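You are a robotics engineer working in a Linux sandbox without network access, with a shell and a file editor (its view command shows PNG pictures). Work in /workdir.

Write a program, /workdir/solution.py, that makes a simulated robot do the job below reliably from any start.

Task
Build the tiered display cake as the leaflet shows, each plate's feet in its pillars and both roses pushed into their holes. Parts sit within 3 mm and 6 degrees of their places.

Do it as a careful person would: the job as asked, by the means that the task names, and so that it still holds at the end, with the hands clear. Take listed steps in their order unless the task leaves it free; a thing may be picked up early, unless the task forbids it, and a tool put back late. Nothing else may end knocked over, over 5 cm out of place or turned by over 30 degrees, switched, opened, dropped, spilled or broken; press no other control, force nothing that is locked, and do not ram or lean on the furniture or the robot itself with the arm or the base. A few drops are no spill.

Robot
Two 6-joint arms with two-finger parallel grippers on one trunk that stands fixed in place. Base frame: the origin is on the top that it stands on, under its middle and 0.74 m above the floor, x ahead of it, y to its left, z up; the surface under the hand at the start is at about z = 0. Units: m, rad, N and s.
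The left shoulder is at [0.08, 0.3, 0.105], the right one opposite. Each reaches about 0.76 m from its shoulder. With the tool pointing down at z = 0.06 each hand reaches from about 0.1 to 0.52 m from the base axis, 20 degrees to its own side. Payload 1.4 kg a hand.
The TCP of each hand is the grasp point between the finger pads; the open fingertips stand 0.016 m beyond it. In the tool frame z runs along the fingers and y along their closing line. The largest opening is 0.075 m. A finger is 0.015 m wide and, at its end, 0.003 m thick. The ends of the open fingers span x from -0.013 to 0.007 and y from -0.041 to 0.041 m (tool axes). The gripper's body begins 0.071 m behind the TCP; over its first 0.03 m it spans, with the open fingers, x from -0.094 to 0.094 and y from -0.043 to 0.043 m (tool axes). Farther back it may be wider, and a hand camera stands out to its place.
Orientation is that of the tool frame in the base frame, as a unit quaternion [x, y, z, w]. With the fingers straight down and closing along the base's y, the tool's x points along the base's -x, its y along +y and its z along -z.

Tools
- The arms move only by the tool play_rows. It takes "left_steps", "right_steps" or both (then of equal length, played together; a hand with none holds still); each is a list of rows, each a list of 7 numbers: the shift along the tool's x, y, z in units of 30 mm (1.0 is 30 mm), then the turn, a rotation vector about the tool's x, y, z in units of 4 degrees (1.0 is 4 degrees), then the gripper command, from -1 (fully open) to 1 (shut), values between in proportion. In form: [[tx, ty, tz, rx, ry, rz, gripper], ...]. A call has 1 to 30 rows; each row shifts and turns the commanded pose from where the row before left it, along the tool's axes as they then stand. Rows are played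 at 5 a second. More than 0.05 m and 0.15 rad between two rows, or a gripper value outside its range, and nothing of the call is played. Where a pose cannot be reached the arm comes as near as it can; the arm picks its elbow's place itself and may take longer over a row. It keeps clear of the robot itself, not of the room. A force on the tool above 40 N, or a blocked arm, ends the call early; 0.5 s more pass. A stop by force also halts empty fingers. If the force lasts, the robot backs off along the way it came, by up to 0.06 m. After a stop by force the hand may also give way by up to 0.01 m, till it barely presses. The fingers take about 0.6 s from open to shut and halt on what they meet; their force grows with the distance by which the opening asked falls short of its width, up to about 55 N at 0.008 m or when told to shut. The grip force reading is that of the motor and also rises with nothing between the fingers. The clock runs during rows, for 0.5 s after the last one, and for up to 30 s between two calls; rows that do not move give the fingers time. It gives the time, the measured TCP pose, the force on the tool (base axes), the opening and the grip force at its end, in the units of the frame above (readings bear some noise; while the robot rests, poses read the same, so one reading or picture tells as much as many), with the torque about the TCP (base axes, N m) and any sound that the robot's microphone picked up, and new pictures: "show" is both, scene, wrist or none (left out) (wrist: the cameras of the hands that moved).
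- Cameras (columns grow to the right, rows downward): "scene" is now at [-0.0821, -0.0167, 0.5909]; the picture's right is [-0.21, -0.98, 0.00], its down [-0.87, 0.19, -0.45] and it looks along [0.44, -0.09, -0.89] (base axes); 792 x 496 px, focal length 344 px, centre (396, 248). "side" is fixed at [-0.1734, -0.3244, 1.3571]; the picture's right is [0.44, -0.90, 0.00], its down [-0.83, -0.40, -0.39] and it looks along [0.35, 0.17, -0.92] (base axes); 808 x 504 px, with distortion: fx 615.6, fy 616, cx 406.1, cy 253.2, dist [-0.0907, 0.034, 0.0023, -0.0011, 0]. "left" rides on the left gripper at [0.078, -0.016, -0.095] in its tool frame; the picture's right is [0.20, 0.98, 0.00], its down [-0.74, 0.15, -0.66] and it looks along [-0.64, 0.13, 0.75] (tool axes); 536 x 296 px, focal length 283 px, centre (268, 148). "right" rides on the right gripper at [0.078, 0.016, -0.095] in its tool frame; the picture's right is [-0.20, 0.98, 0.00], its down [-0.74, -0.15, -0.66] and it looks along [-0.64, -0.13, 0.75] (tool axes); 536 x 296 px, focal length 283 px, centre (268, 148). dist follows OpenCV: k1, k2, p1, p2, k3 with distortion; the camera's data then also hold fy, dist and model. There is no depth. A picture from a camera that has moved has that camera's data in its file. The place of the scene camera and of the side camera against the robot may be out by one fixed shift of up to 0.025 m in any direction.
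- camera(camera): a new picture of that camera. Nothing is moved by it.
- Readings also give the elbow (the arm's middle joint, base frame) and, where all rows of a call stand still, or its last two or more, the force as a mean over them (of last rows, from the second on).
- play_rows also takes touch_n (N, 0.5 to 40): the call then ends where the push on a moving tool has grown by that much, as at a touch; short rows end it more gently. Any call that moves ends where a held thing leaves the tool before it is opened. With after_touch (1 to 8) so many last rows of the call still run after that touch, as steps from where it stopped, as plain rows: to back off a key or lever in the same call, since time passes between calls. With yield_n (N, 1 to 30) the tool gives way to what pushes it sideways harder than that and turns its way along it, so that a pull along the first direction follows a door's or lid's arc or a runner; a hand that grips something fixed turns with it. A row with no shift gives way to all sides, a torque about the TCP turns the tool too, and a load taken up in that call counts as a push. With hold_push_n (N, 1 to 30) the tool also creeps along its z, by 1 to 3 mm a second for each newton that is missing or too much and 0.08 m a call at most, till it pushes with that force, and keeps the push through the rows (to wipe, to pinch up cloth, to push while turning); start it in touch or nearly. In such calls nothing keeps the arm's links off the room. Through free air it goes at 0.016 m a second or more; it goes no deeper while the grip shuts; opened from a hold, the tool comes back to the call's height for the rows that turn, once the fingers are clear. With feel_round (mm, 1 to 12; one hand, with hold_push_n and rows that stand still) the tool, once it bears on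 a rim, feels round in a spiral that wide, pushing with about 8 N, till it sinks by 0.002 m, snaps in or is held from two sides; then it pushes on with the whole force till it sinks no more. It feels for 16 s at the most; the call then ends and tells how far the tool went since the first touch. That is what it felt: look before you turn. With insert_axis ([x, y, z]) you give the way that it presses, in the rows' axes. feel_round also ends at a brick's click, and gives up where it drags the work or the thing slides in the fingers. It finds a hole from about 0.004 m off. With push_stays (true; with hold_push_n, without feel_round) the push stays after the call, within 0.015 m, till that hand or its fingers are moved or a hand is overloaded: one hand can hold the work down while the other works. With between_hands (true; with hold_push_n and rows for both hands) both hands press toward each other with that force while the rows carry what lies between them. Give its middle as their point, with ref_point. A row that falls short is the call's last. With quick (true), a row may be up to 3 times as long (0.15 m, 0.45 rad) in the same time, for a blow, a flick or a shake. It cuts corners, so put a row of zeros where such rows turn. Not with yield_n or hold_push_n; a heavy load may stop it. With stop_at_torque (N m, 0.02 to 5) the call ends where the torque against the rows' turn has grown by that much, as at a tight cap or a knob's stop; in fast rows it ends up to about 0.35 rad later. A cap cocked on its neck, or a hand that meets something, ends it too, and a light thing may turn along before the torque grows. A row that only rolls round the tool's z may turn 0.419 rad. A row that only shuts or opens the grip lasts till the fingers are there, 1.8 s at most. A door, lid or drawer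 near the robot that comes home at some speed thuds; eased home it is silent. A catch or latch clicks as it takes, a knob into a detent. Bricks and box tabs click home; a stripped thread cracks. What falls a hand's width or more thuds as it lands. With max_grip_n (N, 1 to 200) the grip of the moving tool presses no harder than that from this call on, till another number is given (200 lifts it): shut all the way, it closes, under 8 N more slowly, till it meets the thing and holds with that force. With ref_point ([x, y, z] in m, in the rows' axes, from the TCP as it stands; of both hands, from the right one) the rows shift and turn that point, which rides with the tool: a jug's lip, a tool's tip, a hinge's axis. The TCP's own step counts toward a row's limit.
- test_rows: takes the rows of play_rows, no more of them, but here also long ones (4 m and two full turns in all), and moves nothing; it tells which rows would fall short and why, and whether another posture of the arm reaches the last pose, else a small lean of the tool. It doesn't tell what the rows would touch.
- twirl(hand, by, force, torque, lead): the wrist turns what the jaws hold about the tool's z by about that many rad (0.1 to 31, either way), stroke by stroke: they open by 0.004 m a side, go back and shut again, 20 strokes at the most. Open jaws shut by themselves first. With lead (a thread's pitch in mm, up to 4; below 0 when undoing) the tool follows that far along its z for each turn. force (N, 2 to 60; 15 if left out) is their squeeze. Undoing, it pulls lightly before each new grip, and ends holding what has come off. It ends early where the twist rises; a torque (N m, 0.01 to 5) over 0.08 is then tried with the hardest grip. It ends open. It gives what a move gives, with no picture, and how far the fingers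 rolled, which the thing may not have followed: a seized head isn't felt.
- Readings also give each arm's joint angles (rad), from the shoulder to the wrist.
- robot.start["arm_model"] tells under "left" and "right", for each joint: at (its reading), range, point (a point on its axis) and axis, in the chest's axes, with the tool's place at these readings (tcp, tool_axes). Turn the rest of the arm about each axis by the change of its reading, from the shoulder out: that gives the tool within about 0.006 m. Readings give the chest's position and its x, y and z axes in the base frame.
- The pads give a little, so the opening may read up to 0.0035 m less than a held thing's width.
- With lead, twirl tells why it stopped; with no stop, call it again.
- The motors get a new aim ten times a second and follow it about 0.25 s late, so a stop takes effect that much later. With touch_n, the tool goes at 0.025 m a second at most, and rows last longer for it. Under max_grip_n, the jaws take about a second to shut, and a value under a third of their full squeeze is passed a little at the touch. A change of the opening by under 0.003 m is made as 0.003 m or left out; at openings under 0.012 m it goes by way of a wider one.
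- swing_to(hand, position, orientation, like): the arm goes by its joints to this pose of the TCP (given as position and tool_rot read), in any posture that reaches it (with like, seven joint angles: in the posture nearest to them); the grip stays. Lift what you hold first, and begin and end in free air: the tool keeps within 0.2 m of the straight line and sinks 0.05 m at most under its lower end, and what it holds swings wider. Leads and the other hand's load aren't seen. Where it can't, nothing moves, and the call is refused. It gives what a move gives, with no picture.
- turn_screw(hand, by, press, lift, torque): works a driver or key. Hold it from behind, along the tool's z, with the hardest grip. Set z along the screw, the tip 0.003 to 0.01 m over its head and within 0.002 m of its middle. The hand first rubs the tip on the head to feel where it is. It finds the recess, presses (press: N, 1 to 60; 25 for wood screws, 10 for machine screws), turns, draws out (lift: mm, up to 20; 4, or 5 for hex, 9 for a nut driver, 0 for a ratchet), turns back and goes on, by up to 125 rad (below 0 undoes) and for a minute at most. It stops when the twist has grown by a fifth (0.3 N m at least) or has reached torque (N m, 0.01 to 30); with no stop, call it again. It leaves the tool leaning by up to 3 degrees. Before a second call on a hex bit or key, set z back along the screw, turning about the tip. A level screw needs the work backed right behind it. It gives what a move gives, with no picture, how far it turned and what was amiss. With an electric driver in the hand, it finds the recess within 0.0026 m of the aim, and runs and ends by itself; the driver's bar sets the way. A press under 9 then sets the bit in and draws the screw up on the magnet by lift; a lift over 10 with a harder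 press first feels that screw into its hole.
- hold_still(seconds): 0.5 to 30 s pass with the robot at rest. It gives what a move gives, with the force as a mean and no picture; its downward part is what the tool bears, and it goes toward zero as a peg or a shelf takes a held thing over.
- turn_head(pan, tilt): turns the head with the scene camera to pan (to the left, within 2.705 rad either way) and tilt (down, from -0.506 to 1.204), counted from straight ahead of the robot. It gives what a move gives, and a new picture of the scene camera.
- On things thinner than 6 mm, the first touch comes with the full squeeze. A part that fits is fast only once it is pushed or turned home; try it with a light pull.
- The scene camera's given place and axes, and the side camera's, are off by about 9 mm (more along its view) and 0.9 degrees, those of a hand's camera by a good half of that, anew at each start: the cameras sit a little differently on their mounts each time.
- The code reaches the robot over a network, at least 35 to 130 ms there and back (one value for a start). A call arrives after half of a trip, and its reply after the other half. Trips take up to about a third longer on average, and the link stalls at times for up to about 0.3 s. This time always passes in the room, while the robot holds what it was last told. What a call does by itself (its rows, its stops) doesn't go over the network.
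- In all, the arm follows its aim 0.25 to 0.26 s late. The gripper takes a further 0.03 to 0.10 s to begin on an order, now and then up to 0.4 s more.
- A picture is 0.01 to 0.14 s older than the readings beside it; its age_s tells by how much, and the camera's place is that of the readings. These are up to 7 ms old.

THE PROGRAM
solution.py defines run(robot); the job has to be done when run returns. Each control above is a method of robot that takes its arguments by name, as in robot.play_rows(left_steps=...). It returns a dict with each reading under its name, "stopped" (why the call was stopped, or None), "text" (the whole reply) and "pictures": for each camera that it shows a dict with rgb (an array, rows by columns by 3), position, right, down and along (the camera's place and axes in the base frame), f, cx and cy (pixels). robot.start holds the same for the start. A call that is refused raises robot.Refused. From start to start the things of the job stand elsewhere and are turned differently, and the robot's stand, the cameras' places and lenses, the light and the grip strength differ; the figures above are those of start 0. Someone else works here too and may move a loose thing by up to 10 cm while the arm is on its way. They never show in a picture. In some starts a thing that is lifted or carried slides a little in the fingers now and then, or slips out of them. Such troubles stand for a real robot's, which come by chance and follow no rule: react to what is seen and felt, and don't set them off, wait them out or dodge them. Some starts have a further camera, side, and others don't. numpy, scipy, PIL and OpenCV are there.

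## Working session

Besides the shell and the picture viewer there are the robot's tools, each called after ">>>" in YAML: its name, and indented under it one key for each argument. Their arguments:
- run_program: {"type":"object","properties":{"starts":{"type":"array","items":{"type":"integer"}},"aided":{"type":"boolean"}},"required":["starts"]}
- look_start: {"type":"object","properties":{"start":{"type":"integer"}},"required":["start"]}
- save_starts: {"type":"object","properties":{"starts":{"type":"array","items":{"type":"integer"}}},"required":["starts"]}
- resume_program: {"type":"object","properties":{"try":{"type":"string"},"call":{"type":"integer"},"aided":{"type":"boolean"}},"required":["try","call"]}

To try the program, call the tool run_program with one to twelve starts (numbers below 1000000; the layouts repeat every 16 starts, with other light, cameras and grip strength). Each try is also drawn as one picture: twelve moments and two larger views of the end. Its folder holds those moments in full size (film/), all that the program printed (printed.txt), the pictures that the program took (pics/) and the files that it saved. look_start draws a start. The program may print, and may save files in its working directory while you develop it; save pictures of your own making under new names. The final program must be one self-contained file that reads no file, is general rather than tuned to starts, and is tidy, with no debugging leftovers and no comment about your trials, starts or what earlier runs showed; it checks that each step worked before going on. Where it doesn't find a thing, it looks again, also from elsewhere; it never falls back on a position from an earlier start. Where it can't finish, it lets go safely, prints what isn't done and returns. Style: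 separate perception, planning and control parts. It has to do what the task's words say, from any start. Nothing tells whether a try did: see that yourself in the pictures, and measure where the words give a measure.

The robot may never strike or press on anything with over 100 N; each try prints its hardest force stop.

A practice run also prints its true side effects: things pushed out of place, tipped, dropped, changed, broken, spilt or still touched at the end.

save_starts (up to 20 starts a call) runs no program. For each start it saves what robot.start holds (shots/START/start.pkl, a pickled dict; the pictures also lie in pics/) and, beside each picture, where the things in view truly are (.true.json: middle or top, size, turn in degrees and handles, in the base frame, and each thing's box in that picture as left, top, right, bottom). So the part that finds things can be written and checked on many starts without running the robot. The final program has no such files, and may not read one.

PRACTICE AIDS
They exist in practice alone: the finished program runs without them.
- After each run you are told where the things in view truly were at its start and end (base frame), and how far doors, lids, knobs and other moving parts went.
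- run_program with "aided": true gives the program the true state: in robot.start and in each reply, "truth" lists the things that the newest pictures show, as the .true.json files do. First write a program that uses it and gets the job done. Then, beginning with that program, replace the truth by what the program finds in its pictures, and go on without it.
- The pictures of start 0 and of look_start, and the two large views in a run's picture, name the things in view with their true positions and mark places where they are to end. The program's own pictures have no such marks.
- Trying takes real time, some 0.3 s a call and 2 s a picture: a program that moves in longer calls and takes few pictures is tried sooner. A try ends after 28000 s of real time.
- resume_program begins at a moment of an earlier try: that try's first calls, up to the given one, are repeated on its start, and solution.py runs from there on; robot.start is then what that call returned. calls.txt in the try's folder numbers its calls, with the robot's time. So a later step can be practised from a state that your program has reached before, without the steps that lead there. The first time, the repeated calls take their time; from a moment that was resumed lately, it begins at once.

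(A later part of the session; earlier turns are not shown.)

View /tmp/z.png

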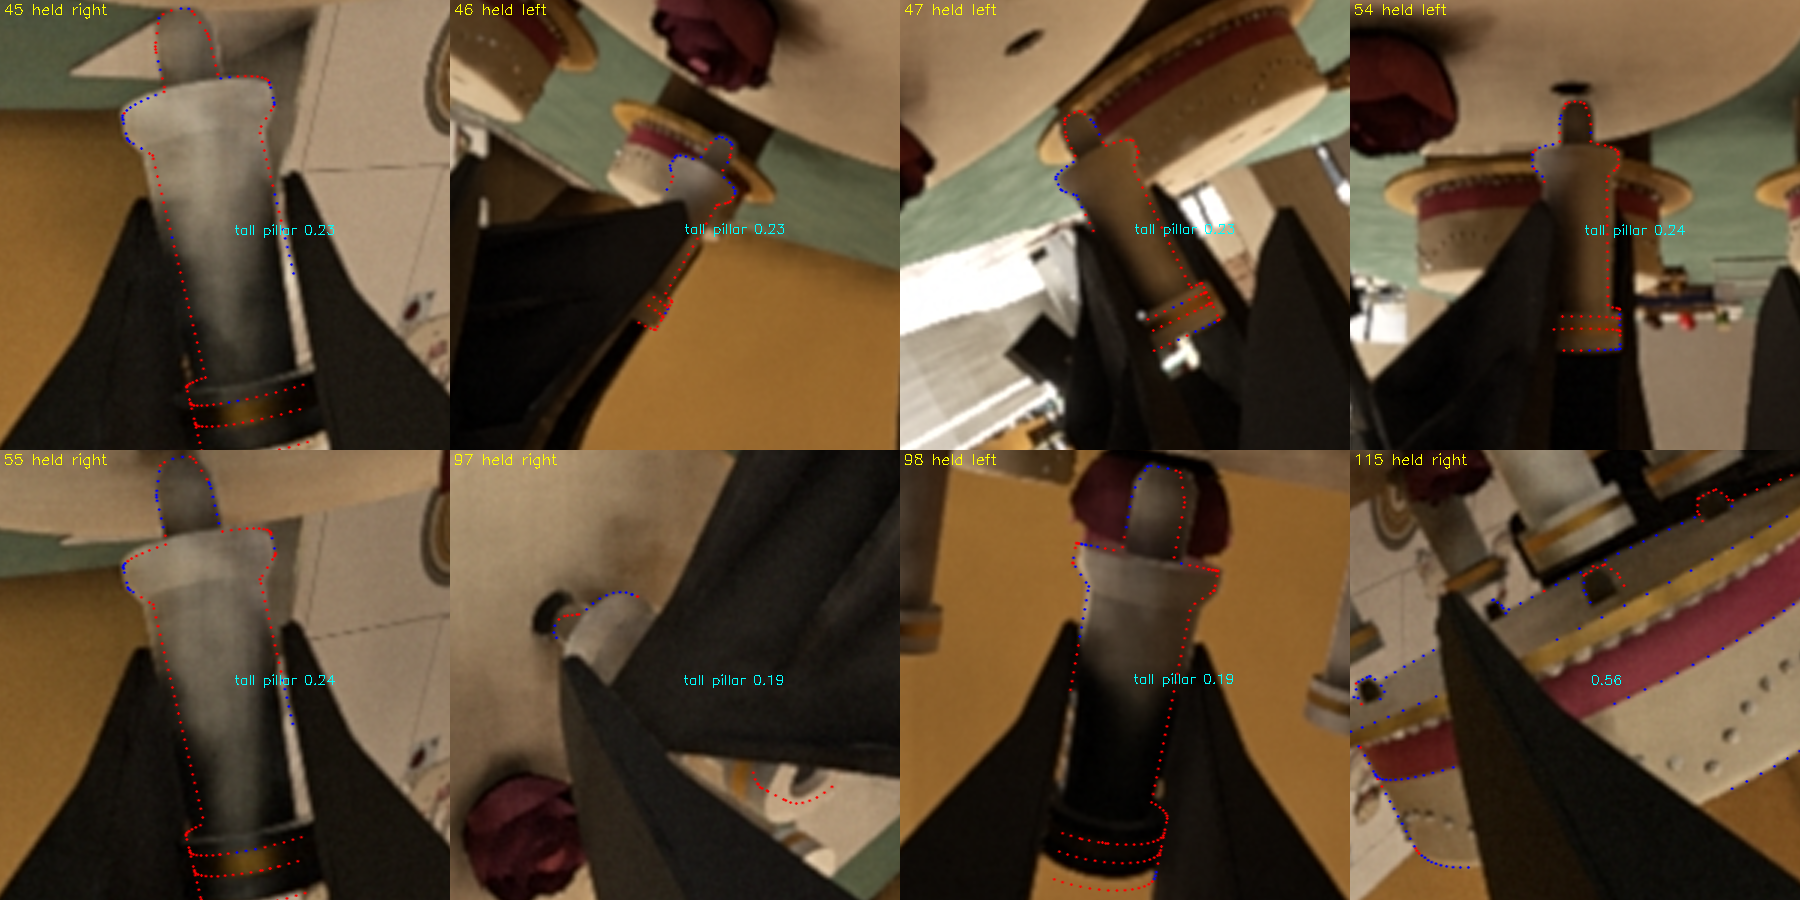

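```bash
cd /workdir && cat src/d_find.py src/f_space.py
```

```text
# The stretch of table (x, y) on which things are looked for.
AREA = np.array([[-0.06, -0.68], [0.62, 0.6]])
QUARTER = np.arange(-45, 45, 15) * DEG
DOWN = unit([[0.01, 0, -1]])


def best(things):
    return max(things, key=lambda thing: thing.score, default=None)


def area_spots(spacing):
    return np.c_[tuple(grid(*(np.arange(low, high, spacing) for low, high in AREA.T), [0.0]))]


def find_fixture(shape, view, yaws, height=0.0, lean=0.0, others=(), unsure=0.001):
    """Searches the whole table for a large thing that stands at a known height."""
    base = pose(turn(1, lean), UP * height)
    mark = apply(base, (shape.middle if lean else UP * shape.top)[None])
    spots = area_spots(0.05)
    spots = spots[view.shows(spots + mark, others) & (view.like(shape.material, view.project(spots + mark)) > 0.5)]
    guesses = [slide(Thing(shape, pose(turn(2, yaw), spot) @ base), view, 0.035, others)
               for spot in spots for yaw in yaws]
    guesses.sort(key=lambda thing: -thing.score)
    return best(fit(guess, [view], near(guess.frame, [0.02, 0.02, unsure], [unsure, unsure, 0.2]),
                    others, (10, 7, 4, 2.5, 2))
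                for guess in guesses[:4])


def find_tier(rough, view, others):
    """A loose tier as a view shows it: near where it was, or else upright at any place and height."""
    guess = slide(rough, view, 0.02, others)
    seen = fit(guess, [view], near(guess.frame, [0.01, 0.01, 0.3 * MM], [0.002, 0.002, 0.1]),
               others, (10, 6, 4, 2.5, 2))
    heights = np.arange(0.007, 0.22, 0.035) if seen.score < 0.5 else []
    return best([seen, *filter(None, (find_fixture(rough.shape, view, QUARTER, height, others=others, unsure=0.03)
                                      for height in heights))])


def stack_motion(stack, centre, view):
    """The motion on the table that takes a stack of things to a new centre and turns it as the view shows it."""
    def support(motion):
        moved = [thing.moved(motion) for thing in stack]
        return sum(fit(thing, [view], near(thing.frame, 1 * MM, 0.3 * DEG),
                       [other for other in moved if other is not thing], (3, 2)).support
                   for thing in moved)

    return max(pose(turn(2, np.arange(-45, 45, 1.5) * DEG), centre * [1, 1, 0]) @ shift(stack[0].centre * [-1, -1, 0]),
               key=support)


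def resting_poses(shape, spot, tilts=None):
    """The ways in which a small part can rest with its middle over a spot."""
    for tilt in np.array(tilts or ((0, 54, 84, 120, 150, 180) if shape is ROSE else (0, 90, 180))) * DEG:
        radius, height = (shape.profile - shape.middle[1:]).T
        lift = (radius * np.sin(tilt) - height * np.cos(tilt)).max()
        for azimuth in np.arange(0, 360, 30 if shape is ROSE else 15) * DEG if 0 < tilt < 3 else [0.0]:
            yield axis_frame(ring(np.sin(tilt), np.cos(tilt), azimuth), spot + UP * lift) @ shift(-shape.middle)


def resting_belief(thing, height=3 * MM):
    """A belief that a part keeps its tilt and height, which gives way to plain evidence."""
    tilt = (6 if thing.shape is ROSE and thing.axis[2] < 0.9 else 1.5) * DEG

    def belief(frame):
        moved = Thing(thing.shape, frame).centre - thing.centre
        turned = gap(thing.frame, frame)[3:]
        firm = np.r_[moved[2] / height, turned[:2] / tilt]
        return np.r_[moved[:2] / 0.01, turned[2] / 0.3, 2 * np.arcsinh(firm / 2)]
    return belief


def part_name(thing, view):
    if thing.shape is not ROSE:
        return "tall pillar" if thing.shape is TALL else "short pillar"
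    column, row = np.rint(view.project(thing.at(UP * 0.012))).astype(int)
    half = int(0.016 / view.pixel_size(thing.centre))
    patch = np.s_[max(row - half, 0):row + half, max(column - half, 0):column + half]
    weights = view.likeness[PETAL][patch] * view.colour[patch][..., 0] + 1e-6
    return "red rose" if np.average(view.hue[0][patch], weights=weights) > 1.15 else "pink rose"


def backdrop(eye, rays, things):
    """How far each ray goes before it meets one of the things or the table, and what it meets."""
    distances, materials = eye[2] / np.maximum(-rays[:, 2], 1e-3), np.full(len(rays), OPEN)
    for thing in things:
        ahead = np.flatnonzero(norm(np.cross(thing.centre - eye, rays)) < thing.shape.reach)
        distance, material = thing.cast(eye, rays[ahead])
        nearer = distance < distances[ahead]
        distances[ahead[nearer]] = distance[nearer]
        materials[ahead[nearer]] = material[nearer] if thing.shape in FACES else VAGUE
    return distances, materials


def levels_under(view, pixel, fixtures):
    """The heights of the faces on which a part that is seen at a pixel may lie."""
    levels = []
    for level in [0.0] + [thing.frame[2, 3] + face for thing in fixtures for face in FACES.get(thing.shape, ())]:
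        spot = view.on_level(pixel, level + 0.012)
        drop = backdrop(spot, DOWN, fixtures)[0][0]
        if abs(drop - 0.012) < 3 * MM and all(thing.shape.distance(thing.local(spot)) > -8 * MM for thing in fixtures):
            levels.append(level)
    return levels or [0.0]


# What gives a part away: a material, the shapes that have it, the backdrops that hide it, and its least half width.
CLUES = [(PETAL, [ROSE], [RIBBON, VAGUE], 4 * MM), (WHITE, [TALL, SHORT], PALE + [VAGUE, DARK], 4 * MM)]
# On a cake, only its gold band shows a pillar.
CLUES_ON_CAKE = {ROSE: CLUES, **{shape: CLUES + [(GOLD, [shape], [OPEN, WOOD, GOLD, RIM, DARK, VAGUE], 1 * MM)]
                                 for shape in (TALL, SHORT)}}


def find_parts(view, fixtures, farthest=1.0, clues=CLUES):
    """The pillars and roses that a view shows."""
    step = 2
    pixels = np.stack(np.meshgrid(*(np.arange(0, n, step) for n in view.size)), -1)
    rays = view.rays(pixels)
    distance, behind = (x.reshape(pixels.shape[:2]) for x in backdrop(view.eye, rays.reshape(-1, 3), fixtures))
    ground = view.eye + distance[..., None] * rays
    inside = (((ground[..., :2] > AREA[0]) & (ground[..., :2] < AREA[1])).all(-1) & (norm(ground) > 0.07)
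              & (distance < farthest))
    inside[inside] = view.shows(ground[inside])
    found, light = [], ndimage.gaussian_filter(view.colour[::step, ::step, 0], 2) ** 2
    for material, shapes, alike, thinnest in clues:
        mask = ndimage.binary_fill_holes((view.likeness[material, ::step, ::step] > 0.6) & ndimage.binary_erosion(
            inside & ~np.isin(behind, alike), iterations=2))
        for _ in range(24 if material == WHITE else 4):
            for part in found:
                covered = np.zeros_like(mask)
                covered[mask] = part.cast(view.eye, rays[mask])[1] != OPEN
                mask &= ~ndimage.binary_dilation(covered, iterations=2)
            thickness = ndimage.distance_transform_edt(mask) * step * distance / view.focal
            seed = np.unravel_index(np.argmax(ndimage.gaussian_filter(thickness, 1) * (thickness >= thinnest) * light),
                                    mask.shape)
            if thickness[seed] < thinnest:
                break
            apart = norm(rays - rays[seed]) * distance[seed]
            pixel = pixels[mask & (apart < (0.012 if material == GOLD else 0.03))].mean(0)
            part = explain_patch([view], pixel, shapes, fixtures + found,
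                                 levels_under(view, pixel, fixtures), material == GOLD)
            mask &= apart > 0.01
            if part.score > 0.42 and all(norm(part.centre - other.centre) > 0.014 for other in found + fixtures):
                found.append(part)
    return found


def explain_patch(views, pixel, shapes, others, levels, is_band=False):
    """The part and pose that best account for a patch of the first view, and suit the other views."""
    fits = []
    for level in levels:
        guesses = []
        for shape in shapes:
            for frame in resting_poses(shape, UP * level):
                guess = Thing(shape, frame)
                mark = guess.at(UP * (shape.top - 6 * MM)) if is_band else guess.centre
                guess = guess.moved(shift(views[0].on_level(pixel, mark[2]) - mark))
                guess = slide(guess, views[0], 0.01 if is_band else 0.018, others)
                guess.score += sum(slide(guess, view, 2.5 * MM, others).score for view in views[1:])
                guesses.append(guess)
        guesses.sort(key=lambda thing: -thing.score)
        fits += [fit(guess, views, resting_belief(guess), others, (4, 2.5, 1.5))
                 for guess in guesses[:12 if is_band else 5]]
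    return best(replace(part, score=part.score * min(1.0, 0.3 + Outline(part, views[0], others).share),
                        name=part_name(part, views[0])) for part in fits)


# ======================================================================================
# Planning
# ======================================================================================

WIDEST = 0.075
POLE = [Thing(drum(50, 0, 75), shift([0.0, 0.0, 0.0])), Thing(drum(30, 0, 600), shift([-0.02, 0.0, 0.0])),
        Thing(drum(70, 0, 600), shift([-0.085, 0.0, 0.0])), Thing(drum(110, 500, 700), shift([-0.06, 0.0, 0.0]))]
ARM_FEET = [Thing(Board((100, 220, 80), VAGUE), shift([0.05, y, 0.0])) for y in (0.3, -0.3)]


class Space:
    """All that one arm, with a given opening and load, has to keep clear of."""

    # The gap wanted at close work by the base, upper arm, forearm, wrist, hand, fingers and load.
    WANTED = MM * np.array([1, 22, 22, 20, 12, 5, 5])
    # A further berth that they give to things on the table; the long links' bulk is known only roughly.
    BERTH = MM * np.array([0, 18, 12, 4, 0, 0, 0])
    FARTHEST = 0.68

    def __init__(self, model, things, other_arm, width=WIDEST, load=None, floor=0.0):
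        self.model, self.things, self.other_arm = model, list(things) + POLE + ARM_FEET, other_arm
        self.width, self.load, self.floor = width, load, floor
        self.keeps_level = bool(load) and load.shape in STANDS
        self.radii, self.group = model.radii, model.group
        if load:
            self.radii = np.r_[self.radii, load.shape.spheres[1]]
            self.group = np.r_[self.group, np.full(len(load.shape.spheres[1]), 6)]

    def spheres(self, q):
        centres = self.model.spheres(q, self.width)
        if not self.load:
            return centres
        return np.concatenate([centres, apply(self.model.tool(q), self.load.at(self.load.shape.spheres[0]))], -2)

    def gaps(self, q):
        """For each posture, the gap between each sphere of the arm and what is nearest to it."""
        centres = self.spheres(np.atleast_2d(q))
        gaps = np.minimum(centres[..., 2] + 3.5 * MM * (self.group == 5), self.FARTHEST - centres[..., 0])
        for thing in self.things:
            berth = self.BERTH[self.group] * (thing not in POLE + ARM_FEET) + 4 * MM * (thing.shape is LEAFLET)
            close = ((centres - thing.centre) ** 2).sum(-1) < (thing.shape.reach + self.radii + berth + 0.03) ** 2
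            close = np.nonzero(close & (self.group > (thing in ARM_FEET)))
            if close[1].size:
                distance = thing.shape.distance(thing.local(centres[close]))
                gaps[close] = np.minimum(gaps[close], distance - berth[close[1]])
        own = self.group < 2
        for which, others, radii in [(self.group > 2, centres[:, own], self.radii[own]),
                                     *([(self.group > 0, *self.other_arm)] if self.other_arm else [])]:
            gaps[:, which] = np.minimum(gaps[:, which], (distances(centres[:, which], others) - radii).min(-1))
        # The robot keeps a wide and uncertain berth round the arms' feet, so gaps to those count for less.
        feet = np.min([foot.shape.distance(foot.local(centres)) for foot in ARM_FEET], 0) - self.radii
        feet = np.where((self.group > 1) & (self.group < 6), np.maximum(feet - 14 * MM, 0.25 * feet), 1.0)
        return np.where(self.group > 0, np.minimum(gaps - self.radii, feet), 1.0)

    def crowded(self, q):
        """Whether the other arm would be in the way of work in this posture."""
        return (distances(self.spheres(q), self.other_arm[0]) - self.other_arm[1] - self.radii[:, None]).min() < 0.06

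    def room(self, q, wanted=None):
        """For each posture, the tightest gap as a share of the gap wanted; below 0 if out of reach."""
        q = np.atleast_2d(q)
        wanted = self.WANTED[self.group] if wanted is None else wanted
        room = np.full(len(q), -9.0)
        usable = np.flatnonzero(self.model.slack(q) > 0.03)
        for first in range(0, len(usable), 200):
            some = usable[first:first + 200]
            room[some] = (self.gaps(q[some]) / wanted).min(1)
        return room

    def daring(self, q):
        """How high the load is carried and how far a tier is tilted, in units of a harmless amount."""
        if not self.load:
            return np.zeros((len(q), 2))
        frames = self.model.tool(q) @ self.load.frame
        return np.c_[frames[:, 2, 3] / 0.06, np.arccos(np.clip(frames[:, 2, 2], -1, 1)) * self.keeps_level / (8 * DEG)]

    def detour(self, random, spread):
        """A random change of posture; with a tier in the hand, one that does not tilt it."""
        change = random.normal(0, spread, 6)
        if self.keeps_level:
            change[3], change[5] = -change[1] - change[2], 0.0
        return change

    def route(self, start, goal, margin=0.022):
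        """Corners of a way through joint space that stays clear and above the floor, or None (RRT-connect).

        Near its ends the way may be as tight as they are. It carries the load as low and level as it can.
        """
        ends = np.array([start, goal])
        end_gaps, end_centres, end_daring = self.gaps(ends), self.spheres(ends), self.daring(ends).max(0)
        least_slack, attempt = min(self.model.slack(ends).min() - 0.02, 0.02), 0

        def free(a, b):
            q = np.linspace(a, b, 2 + int(np.abs(b - a).max() / 0.035))
            if (self.daring(q) > end_daring + 1 + attempt / 300).any():
                return False
            centres = self.spheres(q)
            gone = norm(centres - end_centres[:, None])
            lowest = np.minimum((end_centres[:, None, :, 2] - 3 * MM + 0.15 * gone).min(0), self.floor + self.radii)
            return ((centres[..., 2] >= lowest)[:, self.group > 2].all() and self.model.slack(q).min() > least_slack
                    and (self.gaps(q) >= np.minimum((end_gaps[:, None] - 2 * MM + 0.1 * gone).min(0), margin)).all())

        if free(start, goal):
            return [goal]
        random, trees = np.random.default_rng(len(self.model.shunned)), [[[start]], [[goal]]]
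        for attempt in range(1500):
            grown, other = trees[attempt % 2], trees[1 - attempt % 2]
            target = np.clip(start + random.random() * (goal - start) + self.detour(random, 0.3 + attempt / 500),
                             self.model.LOW + [0.1, 0.1, 0.6, 0.1, 0.1, 0.1], self.model.HIGH - 0.1)
            branch = min(grown, key=lambda way: norm(way[-1] - target))
            corner = branch[-1] + (target - branch[-1]) * min(1.0, random.uniform(0.1, 0.7) / norm(target - branch[-1]))
            if not free(branch[-1], corner):
                continue
            grown.append(branch + [corner])
            rest = min(other, key=lambda way: norm(way[-1] - corner))
            if free(corner, rest[-1]):
                way = (grown[-1] + rest[::-1])[::1 if attempt % 2 == 0 else -1]
                corners, at = [], 0
                while at < len(way) - 1:
                    at = next(n for n in range(len(way) - 1, at, -1) if n == at + 1 or free(way[at], way[n]))
                    corners.append(way[at])
                return corners
        return None


def parked(model):
    """The posture in which an arm waits while the other one works."""
    return model.solve(pose(turn(2, 0.3 * model.side) @ turn(1, 135 * DEG), [0.28, 0.39 * model.side, 0.27]))


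def bulk_of(model, q, width=WIDEST, load=None, drops=(0.0,)):
    """Centres and radii of the spheres that the other arm has to keep out of, also as this one sinks by the drops."""
    space = Space(model, [], None, width, load)
    radii = space.radii + MM * np.array([6, 12, 12, 12, 12, 0, 0])[space.group]
    return np.concatenate([space.spheres(q) - drop * UP for drop in drops]), np.tile(radii, len(drops))


def distances(a, b):
    """Distances between all points of a and all points of b."""
    squares = (a ** 2).sum(-1)[..., None] + (b ** 2).sum(-1)[..., None, :] - 2 * a @ np.swapaxes(b, -1, -2)
    return np.sqrt(np.maximum(squares, 0))


def effort(q, start):
    return norm((q - start) * [1, 1, 1, 0.6, 0.6, 0.4])


def viewpoints(space, target, ranges, elevations, margin=0.025, asides=(0,)):
    """Postures in which the hand's camera has the target ahead of the fingers, and its poses there."""
    azimuth, elevation, distance, roll, aside = grid(np.arange(0, 360, 20) * DEG, np.array(elevations) * DEG, ranges,
                                                     np.arange(0, 360, 30) * DEG, np.array(asides) * DEG)
    outward = ring(np.cos(elevation), np.sin(elevation), azimuth)
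    cameras = (axis_frame(-outward, target + distance[:, None] * outward)
               @ pose(turn(2, roll) @ turn(1, aside) @ turn(0, -9 * DEG)))
    q = space.model.solve(cameras @ inverse(space.model.mount))
    good = (space.room(q, margin) > 1) & (space.model.slack(q) > 0.08)
    good[good] = (space.spheres(q[good])[..., 2] - space.radii)[:, space.group > 2].min(1) > space.floor
    return q[good], cameras[good]


def varied(postures, count, start):
    """Some postures that differ as much as they can, in an order that keeps the ways short."""
    chosen = list(postures[np.argsort(effort(postures, start))[:1]])
    while len(chosen) < min(count, len(postures)):
        chosen.append(postures[np.argmax(effort(postures[:, None], np.array(chosen)).min(1))])
    while chosen:
        start = chosen.pop(int(np.argmin(effort(np.array(chosen), start))))
        yield start
```

```bash
cd /workdir && sed -n '1,150p' src/b_shapes.py; cat dev/hack_drop.py; cat dev/rigat.py
```

```text
# What a surface looks like. OPEN is whatever lies behind a thing, VAGUE has no one colour.
OPEN, WHITE, CREAM, GOLD, RIM, RIBBON, PETAL, LEAF, DARK, WOOD, MARBLE, SHADE, VAGUE = range(13)
PALE = [WHITE, CREAM, MARBLE]


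class Shape:
    """What a rigid body offers: cast (rays), lines (candidate edges) and distance (to points)."""

    def edges(self, eye, spacing):
        """Points where the material changes as seen from the eye, the direction across
        each edge, and the materials before and beyond it."""
        points, tangents = self.lines(eye, spacing)
        across = unit(np.cross(points - eye, tangents))
        before, beyond = (self.cast(eye, unit(points + side * 6e-5 * across - eye))[1] for side in (-1, 1))
        flip = before == OPEN
        across[flip], before[flip], beyond[flip] = -across[flip], beyond[flip], OPEN
        keep = (before != beyond) & (before != VAGUE) & (beyond != VAGUE)
        return points[keep], across[keep], before[keep], beyond[keep]


class Board(Shape):
    """A box that stands on its frame's origin; sizes in mm."""

    def __init__(self, size, material):
        self.half, self.material = MM * np.array(size) / 2, material
        self.middle, self.top, self.reach = UP * self.half, 2 * self.half[2], norm(self.half)

    def cast(self, eye, rays):
        near_side = (self.middle - np.sign(rays) * self.half - eye) / (rays + 1e-12)
        far_side = (self.middle + np.sign(rays) * self.half - eye) / (rays + 1e-12)
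        hit = (near_side.max(1) < far_side.min(1)) & (near_side.max(1) > 0)
        return np.where(hit, near_side.max(1), np.inf), np.where(hit, self.material, OPEN)

    def lines(self, eye, spacing):
        points, tangents = [], []
        for axis, half in enumerate(self.half):
            steps = np.linspace(-1, 1, 2 + int(min(2 * half / spacing, 40)))[1:-1]
            points.append(np.roll(np.c_[tuple(grid(steps, [-1, 1], [-1, 1]))], axis, 1))
            tangents.append(np.tile(np.eye(3)[axis], (len(points[-1]), 1)))
        return np.concatenate(points) * self.half + self.middle, np.concatenate(tangents)

    def distance(self, points):
        return box_distance(np.abs(points - self.middle) - self.half)


class Turned(Shape):
    """A solid of revolution, with holes let into its top and feet set under it.

    A profile lists (radius, height, material of the stretch up to here) in mm, from the
    bottom upward. Height 0 is the face that the part rests on once it is seated.
    """

    def __init__(self, profile, holes=(), feet=()):
        self.profile = MM * np.array(profile, float)[:, :2]
        self.radius, self.top = self.profile.max(0)
        self.material = profile[int(np.argmax(self.profile[:, 1]))][2]
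        self.holes = np.array([(x * MM, y * MM, self.top) for x, y, _ in holes]).reshape(-1, 3)
        self.feet = np.array([(x * MM, y * MM, 0.0) for x, y in feet]).reshape(-1, 3)
        self.mouths = np.array([(bore + 1.5) * MM for _, _, bore in holes])
        turned = [(np.zeros(3), profile)]
        turned += [(at, [(bore + 1.5, 0, CREAM), (bore, -1.5, CREAM), (bore, -14, DARK), (0, -14, DARK)])
                   for at, (_, _, bore) in zip(self.holes, holes)]
        turned += [(at, [(0, -7, DARK), (2.3, -7, DARK), (3.7, -4, DARK), (3.7, 0, DARK)]) for at in self.feet]
        cones = np.array([(*(at + UP * z0 * MM), r0 * MM, (r1 - r0) * MM, (z1 - z0 or 0.02) * MM, material, n)
                          for n, (at, points) in enumerate(turned)
                          for (r0, z0, _), (r1, z1, material) in zip(points, points[1:])])
        self.origins, (self.start, self.flare, self.rise) = cones[:, :3], cones[:, 3:6].T
        self.materials, self.pierced = cones[:, 6].astype(int), cones[:, 7] == 0
        self.bottom = self.origins[:, 2].min()
        self.middle = UP * (self.top + self.bottom) / 2
        self.reach = np.hypot(self.radius, (self.top - self.bottom) / 2)

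    def cast(self, eye, rays):
        origin, slope = eye - self.origins, self.flare / self.rise
        radius = self.start + slope * origin[:, 2]
        climb = rays[:, 2:] * slope
        a = (rays[:, :2] ** 2).sum(1, keepdims=True) - climb ** 2
        b = rays[:, :2] @ origin[:, :2].T - radius * climb
        root = b * b - a * ((origin[:, :2] ** 2).sum(1) - radius ** 2)
        distance = (-b - np.sign(self.rise) * np.sqrt(np.abs(root))) / (a + 1e-30)
        share = (origin[:, 2] + distance * rays[:, 2:]) / self.rise
        distance[(root < 0) | (share < -1e-3) | (share > 1 + 1e-3) | (distance < 0)] = np.inf
        if len(self.holes) and eye[2] > self.top:
            on_top = eye + rays * (self.top - eye[2]) / np.minimum(rays[:, 2:], -1e-9)
            through = (norm(on_top[:, None] - self.holes) < 0.997 * self.mouths).any(1)
            distance[np.ix_(through, self.pierced)] = np.inf
        nearest = distance.min(1)
        return nearest, np.where(np.isfinite(nearest), self.materials[distance.argmin(1)], OPEN)

    def lines(self, eye, spacing):
        counts = np.where(self.start > 0, np.clip(2 * np.pi * self.start / spacing, 10, 110), 0).astype(int)
        cone = np.repeat(np.arange(len(counts)), counts)
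        angle = 2 * np.pi * (np.arange(len(cone)) + 0.3) / counts[cone]
        points = [self.origins[cone] + ring(self.start[cone], 0, angle)]
        tangents = [ring(1, 0, angle + np.pi / 2)]
        origin = eye - self.origins
        cosine = (self.start + self.flare / self.rise * origin[:, 2]) / (norm(origin[:, :2]) + 1e-9)
        counts = np.where(np.abs(cosine) < 1, np.hypot(self.flare, self.rise) / spacing + 0.6, 0).astype(int)
        cone = np.repeat(np.arange(len(counts)), counts)
        share = (np.arange(len(cone)) % counts[cone] + 0.5) / counts[cone]
        for side in (1, -1):
            angle = np.arctan2(origin[cone, 1], origin[cone, 0]) + side * np.arccos(cosine[cone])
            along = ring(self.flare[cone], self.rise[cone], angle)
            points.append(self.origins[cone] + ring(self.start[cone], 0, angle) + share[:, None] * along)
            tangents.append(along)
        return np.concatenate(points), np.concatenate(tangents)

    def distance(self, points):
        walls = self.rise > 1.2 * MM
        offset, half = points[..., None, :] - self.origins[walls], self.rise[walls] / 2
        radius = (self.start + self.flare / 2 + np.abs(self.flare) / 4)[walls]
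        beyond = np.stack([norm(offset[..., :2]) - radius, np.abs(offset[..., 2] - half) - half], -1)
        return box_distance(beyond).min(-1)

    @cached_property
    def spheres(self):
        """Centres and radii of spheres that stand for the part while it is carried."""
        if self.radius < 0.03:
            heights = np.linspace(self.bottom + 2 * MM, self.top - 0.6 * self.radius, 8)
            centres = heights[:, None] * UP
            return centres, np.minimum(self.radius, 0.55 * (heights - self.bottom))
        angles, cake = np.arange(0, 360, 12) * DEG, self.profile[-2, 0] + 3 * MM
        layers = [(ring(self.radius - 2 * MM, 2 * MM, angles), 2.5 * MM), (self.feet - 3 * MM * UP, 4 * MM),
                  (ring(cake - 15 * MM, self.top - 16 * MM, angles[::3]), 19 * MM)]
        return np.concatenate([c for c, _ in layers]), np.concatenate([np.full(len(c), r) for c, r in layers])


def box_distance(beyond):
    return norm(np.maximum(beyond, 0)) + np.minimum(beyond.max(-1), 0)


def square(half):
    return [(half, half), (-half, half), (-half, -half), (half, -half)]


def drum(radius, bottom, top):
    return Turned([(0, bottom, VAGUE), (radius, bottom, VAGUE), (radius, top, VAGUE), (0, top, VAGUE)])


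def pillar_shape(collar, shaft, peg, height):
    return Turned([(0, -13, WHITE), (peg - 1.5, -13, WHITE), (peg, -9, WHITE), (peg, 0, WHITE), (collar, 0, WHITE),
                   (collar, 3, WHITE), (shaft, 6, WHITE), (shaft, height - 10, WHITE), (collar, height - 10, WHITE),
                   (collar, height - 7.5, WHITE), (collar, height - 4.5, GOLD), (collar, height, WHITE),
                   (5.5, height, WHITE), (4, height - 2.5, WHITE), (4, height - 11, DARK), (0, height - 11, DARK)])


def tier_shape(plate, thick, cake, ribbon, height, holes, feet=()):
    face, edge = (GOLD, RIM) if feet else (MARBLE, MARBLE)

_travel = Arm.travel; _dropped = []
def travel(self, space, goal, pace=0.03):
    if self.load and not _dropped:
        _dropped.append(1); way = [self.q] + space.route(self.q, goal)
        Q = np.concatenate([np.linspace(a, b, 2 + int(norm(a - b) / 0.05)) for a, b in zip(way, way[1:])])
        self.play(self.aim_for(Q[:int(len(Q) * DROP_AT)]), pace, rest=1)
        self.opening = 0.04; self.play([], rest=3); self.opening = 0.0; self.play([], rest=4)
        note('HACK dropped', self.held); self.anchor()
        raise Setback('the held thing left the tool')
    _travel(self, space, goal, pace)
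Arm.travel = travel
DROP_AT = 0.5
def put(bench,x,held=None,hand=None):
    """Puts the bench's arms where a record has them."""
    for arm,q,w in zip(bench.rig.arms,x['q'],x['widths']):
        m=q.copy()
        for _ in range(4): m+=q-arm.model.true_joints(m-arm.model.offsets)
        p=arm.model.as_read(m); r=bench.rig.reading
        r[arm.hand+'_position']=p[:3,3]; r[arm.hand+'_tool_rot']=Rotation.from_matrix(p[:3,:3]).as_quat(); r[arm.hand+'_width']=w; arm.command=p
    if held: a=bench.rig.arm(hand); a.load=held.moved(inverse(a.tool)); bench.tiers.pop(held.shape,None)
def state_before(r,call): 
    f=[f for f in sorted(glob.glob(rundir(r)+'/state_*.pkl')) if int(f[-8:-4])<=call][-1]
    return _U(open(f,'rb')).load()[1]
```

```bash
cd /workdir && ls runs/054_start89/film runs/039_start44/film runs/043_start48/film | head -60; cat dev/mont.py; python3 - <<'E'
import cv2,numpy as np
ims=[cv2.imread(f'runs/{r}/film.png')[600:1000,:640] for r in ('054_start89','039_start44','043_start48')]
cv2.imwrite('/tmp/z.png',np.hstack(ims))
E
```

```text
runs/039_start44/film:
00_0s.png
01_23s.png
02_77s.png
03_106s.png
04_144s.png
05_203s.png
06_255s.png
07_357s.png
08_445s.png
09_552s.png
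10_748s.png
11_820s.png

runs/043_start48/film:
00_0s.png
01_35s.png
02_66s.png
03_111s.png
04_149s.png
05_199s.png
06_248s.png
07_313s.png
08_395s.png
09_518s.png
10_620s.png
11_750s.png

runs/054_start89/film:
00_0s.png
01_49s.png
02_97s.png
03_153s.png
04_238s.png
05_335s.png
06_476s.png
07_664s.png
08_916s.png
09_1070s.png
10_1259s.png
11_1388s.png
import sys
from PIL import Image,ImageDraw
def mont(fs,cols,out='/tmp/z.png',scale=1):
    ims=[Image.open(f).convert('RGB') if isinstance(f,str) else Image.fromarray(f) for f in fs]
    ims=[i.resize((int(i.width*scale),int(i.height*scale)),Image.LANCZOS) for i in ims]
    w=max(i.width for i in ims);h=max(i.height for i in ims)
    W=Image.new('RGB',(w*cols,h*((len(ims)+cols-1)//cols)))
    for k,i in enumerate(ims):
        if isinstance(fs[k],str): ImageDraw.Draw(i).text((2,2),fs[k].split('/')[-1],fill=(255,255,0))
        W.paste(i,(k%cols*w,k//cols*h))
    W.save(out)
if __name__=='__main__': mont(sys.argv[3:],int(sys.argv[1]),scale=float(sys.argv[2]))
```

View /tmp/z.png

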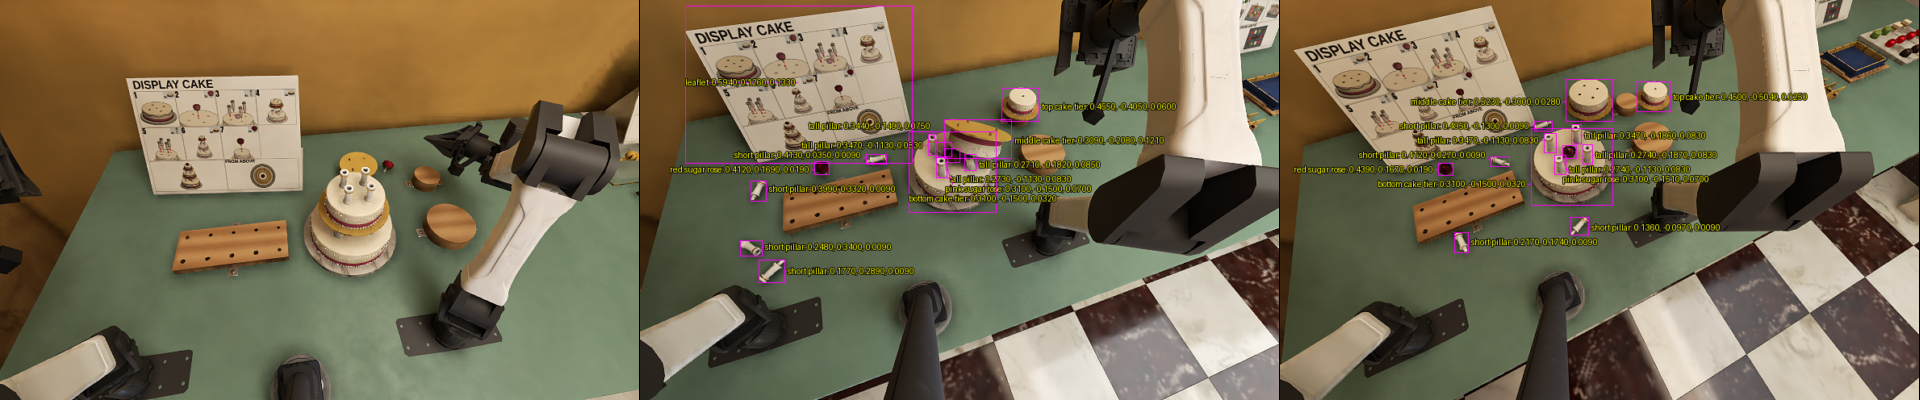

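```bash
cd /workdir && sed -n '1,130p' src/a_geometry.py | grep -v "^$" | sed -n '15,100p'; grep -n "tier located\|stock" runs/043_start48/log.txt | tail -12 | cut -c1-200; cat dev/show.py
```

```text
# ======================================================================================
# Geometry
# ======================================================================================
DEG = np.pi / 180
MM = 1e-3
UP = np.array([0.0, 0.0, 1.0])
HANDS = ("left", "right")
def norm(v):
    return np.linalg.norm(v, axis=-1)
def unit(v):
    v = np.asarray(v, float)
    return v / np.maximum(norm(v), 1e-12)[..., None]
def wrap(angle, period=2 * np.pi):
    return (angle + period / 2) % period - period / 2
def rot(vector):
    return cv2.Rodrigues(np.asarray(vector, float))[0]
def rotvec(matrix):
    return Rotation.from_matrix(matrix).as_rotvec()
def turn(axis, angle):
    """Rotation matrices about a coordinate axis (0, 1 or 2) for any array of angles."""
    angle = np.asarray(angle, float)
    i, j = (axis + 1) % 3, (axis + 2) % 3
    out = np.zeros(angle.shape + (3, 3))
    out[..., axis, axis] = 1
    out[..., i, i] = out[..., j, j] = np.cos(angle)
    out[..., j, i] = np.sin(angle)
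    out[..., i, j] = -np.sin(angle)
    return out
def pose(rotation=np.eye(3), position=(0.0, 0.0, 0.0)):
    rotation, position = np.asarray(rotation, float), np.asarray(position, float)
    out = np.zeros(np.broadcast_shapes(rotation.shape[:-2], position.shape[:-1]) + (4, 4))
    out[..., :3, :3], out[..., :3, 3], out[..., 3, 3] = rotation, position, 1
    return out
def shift(vector):
    return pose(position=vector)
def inverse(frame):
    back = np.swapaxes(frame[..., :3, :3], -1, -2)
    return pose(back, -(back @ frame[..., :3, 3:])[..., 0])
def apply(frame, points):
    return points @ np.swapaxes(frame[..., :3, :3], -1, -2) + frame[..., None, :3, 3]
def nudge(frame, step):
    """The frame shifted and turned about its own origin by a 6-vector in outer axes."""
    return pose(rot(step[3:6]) @ frame[:3, :3], frame[:3, 3] + step[:3])
def gap(start, goal):
    """The 6-vector that nudges one frame onto another."""
    turned = rotvec(goal[..., :3, :3] @ np.swapaxes(start[..., :3, :3], -1, -2))
    return np.concatenate([goal[..., :3, 3] - start[..., :3, 3], turned], -1)
def axis_frame(axis, origin):
    """A frame whose z is the axis and whose y is level."""
    axis = unit(axis)
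    azimuth, tilt = np.arctan2(axis[..., 1], axis[..., 0]), np.arccos(np.clip(axis[..., 2], -1, 1))
    return pose(turn(2, azimuth) @ turn(1, tilt), origin)
def levelled(frame, height):
    return pose(turn(2, np.arctan2(frame[1, 0], frame[0, 0])), [*frame[:2, 3], height])
def nearest_turn(frame, other):
    """Of a frame's four quarter turns about its z, the one that is most like another frame."""
    return min(frame @ pose(turn(2, np.arange(4) * np.pi / 2)), key=lambda turned: norm(gap(other, turned)[3:]))
def ring(radius, height, angles):
    return np.stack(np.broadcast_arrays(radius * np.cos(angles), radius * np.sin(angles), height), -1)
def grid(*axes):
    """Every combination of the given values, as one flat array for each axis."""
    return [a.ravel() for a in np.meshgrid(*axes, indexing="ij")]
class ArmModel:
    """Kinematics and bulk of one arm, with the corrections that calibration finds."""
    LOW = np.array([-2.58, -1.535, 0.035, -1.535, -1.535, -2.059])
    HIGH = np.array([2.58, 2.059, 3.054, 1.535, 1.535, 2.059])
    SHOULDER = np.array([0.02, 0.0, 0.0])
    UPPER = np.array([0.0, 0.0, 0.264])
    FORE = np.array([0.245, 0.0, 0.06])
    LINK = np.array([0.074, 0.0, 0.0])
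    TOOL = pose([[0, 0, 1], [0, 1, 0], [-1, 0, 0]], [0.1663, 0.0, -0.044])
    # For each moving link: its centre of mass, its mass, and how many joints carry it.
    MASSES = [((0, 0, 0.132), 1.4, 2), ((0.12, 0, 0.055), 1.0, 3),
              ((0.05, 0, 0.05), 0.45, 4), ((-0.04, 0, -0.125), 1.0, 6)]
    # Spheres (x, z, radius in mm) that fill one finger, in tool axes.
17:c316 stock []  #6
19:c319 stock [<short pillar [ 0.4975 -0.127   0.0071] tilt 92.6 az 89 s 0.54>]  #7
21:c321 stock [<short pillar [ 0.4973 -0.1263  0.0089] tilt 89.8 az 89 s 0.59>]  #8
23:c323 stock [<short pillar [ 0.4969 -0.1276  0.0081] tilt 91.4 az 89 s 0.54>]  #9
25:c325 stock [<short pillar [ 0.4626 -0.3578  0.0646] tilt 178.7 az -17 s 0.56>]  #10
27:c327 stock []  #11
29:c329 stock [<short pillar [ 0.4619 -0.3571  0.0626] tilt 177.9 az -46 s 0.54> <short pillar [ 0.4977 -0.1278  0.0092] tilt 89.9 az 88 s 0.43>]  #12
31:c331 stock [<short pillar [ 0.4619 -0.3575  0.059 ] tilt 178.4 az -41 s 0.51>]  #13
33:c333 stock [<tall pillar [ 0.4586 -0.3592  0.0745] tilt 178.9 az -83 s 0.49>]  #14
36:c338 stock []  #15
39:c343 stock []  #16
41:c345 stock []  #17
exec(open('/workdir/dev/lib.py').read())
a=[x for x in sys.argv[2:] if '=' not in x]; o=dict(x.split('=') for x in sys.argv[2:] if '=' in x)
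R=records(sys.argv[1]); ims=[]
for n in a:
    for k in ([int(n)] if n.isdigit() else [k for k in R if R[k]['tag']==n]):
        x=R[k]; im=draw(recview(x),[] if 'raw' in o else unpack(x['things']),int(o.get('s',2)),unpack(x['others']),'mask' in o,int(o.get('crop',0))); cv2.putText(im,f"{k} {x['tag']} {x['cam']}",(3,14),0,.5,(255,255,0)); ims.append(im)
mont(ims,int(o.get('cols',2)),scale=float(o.get('z',1)))
```

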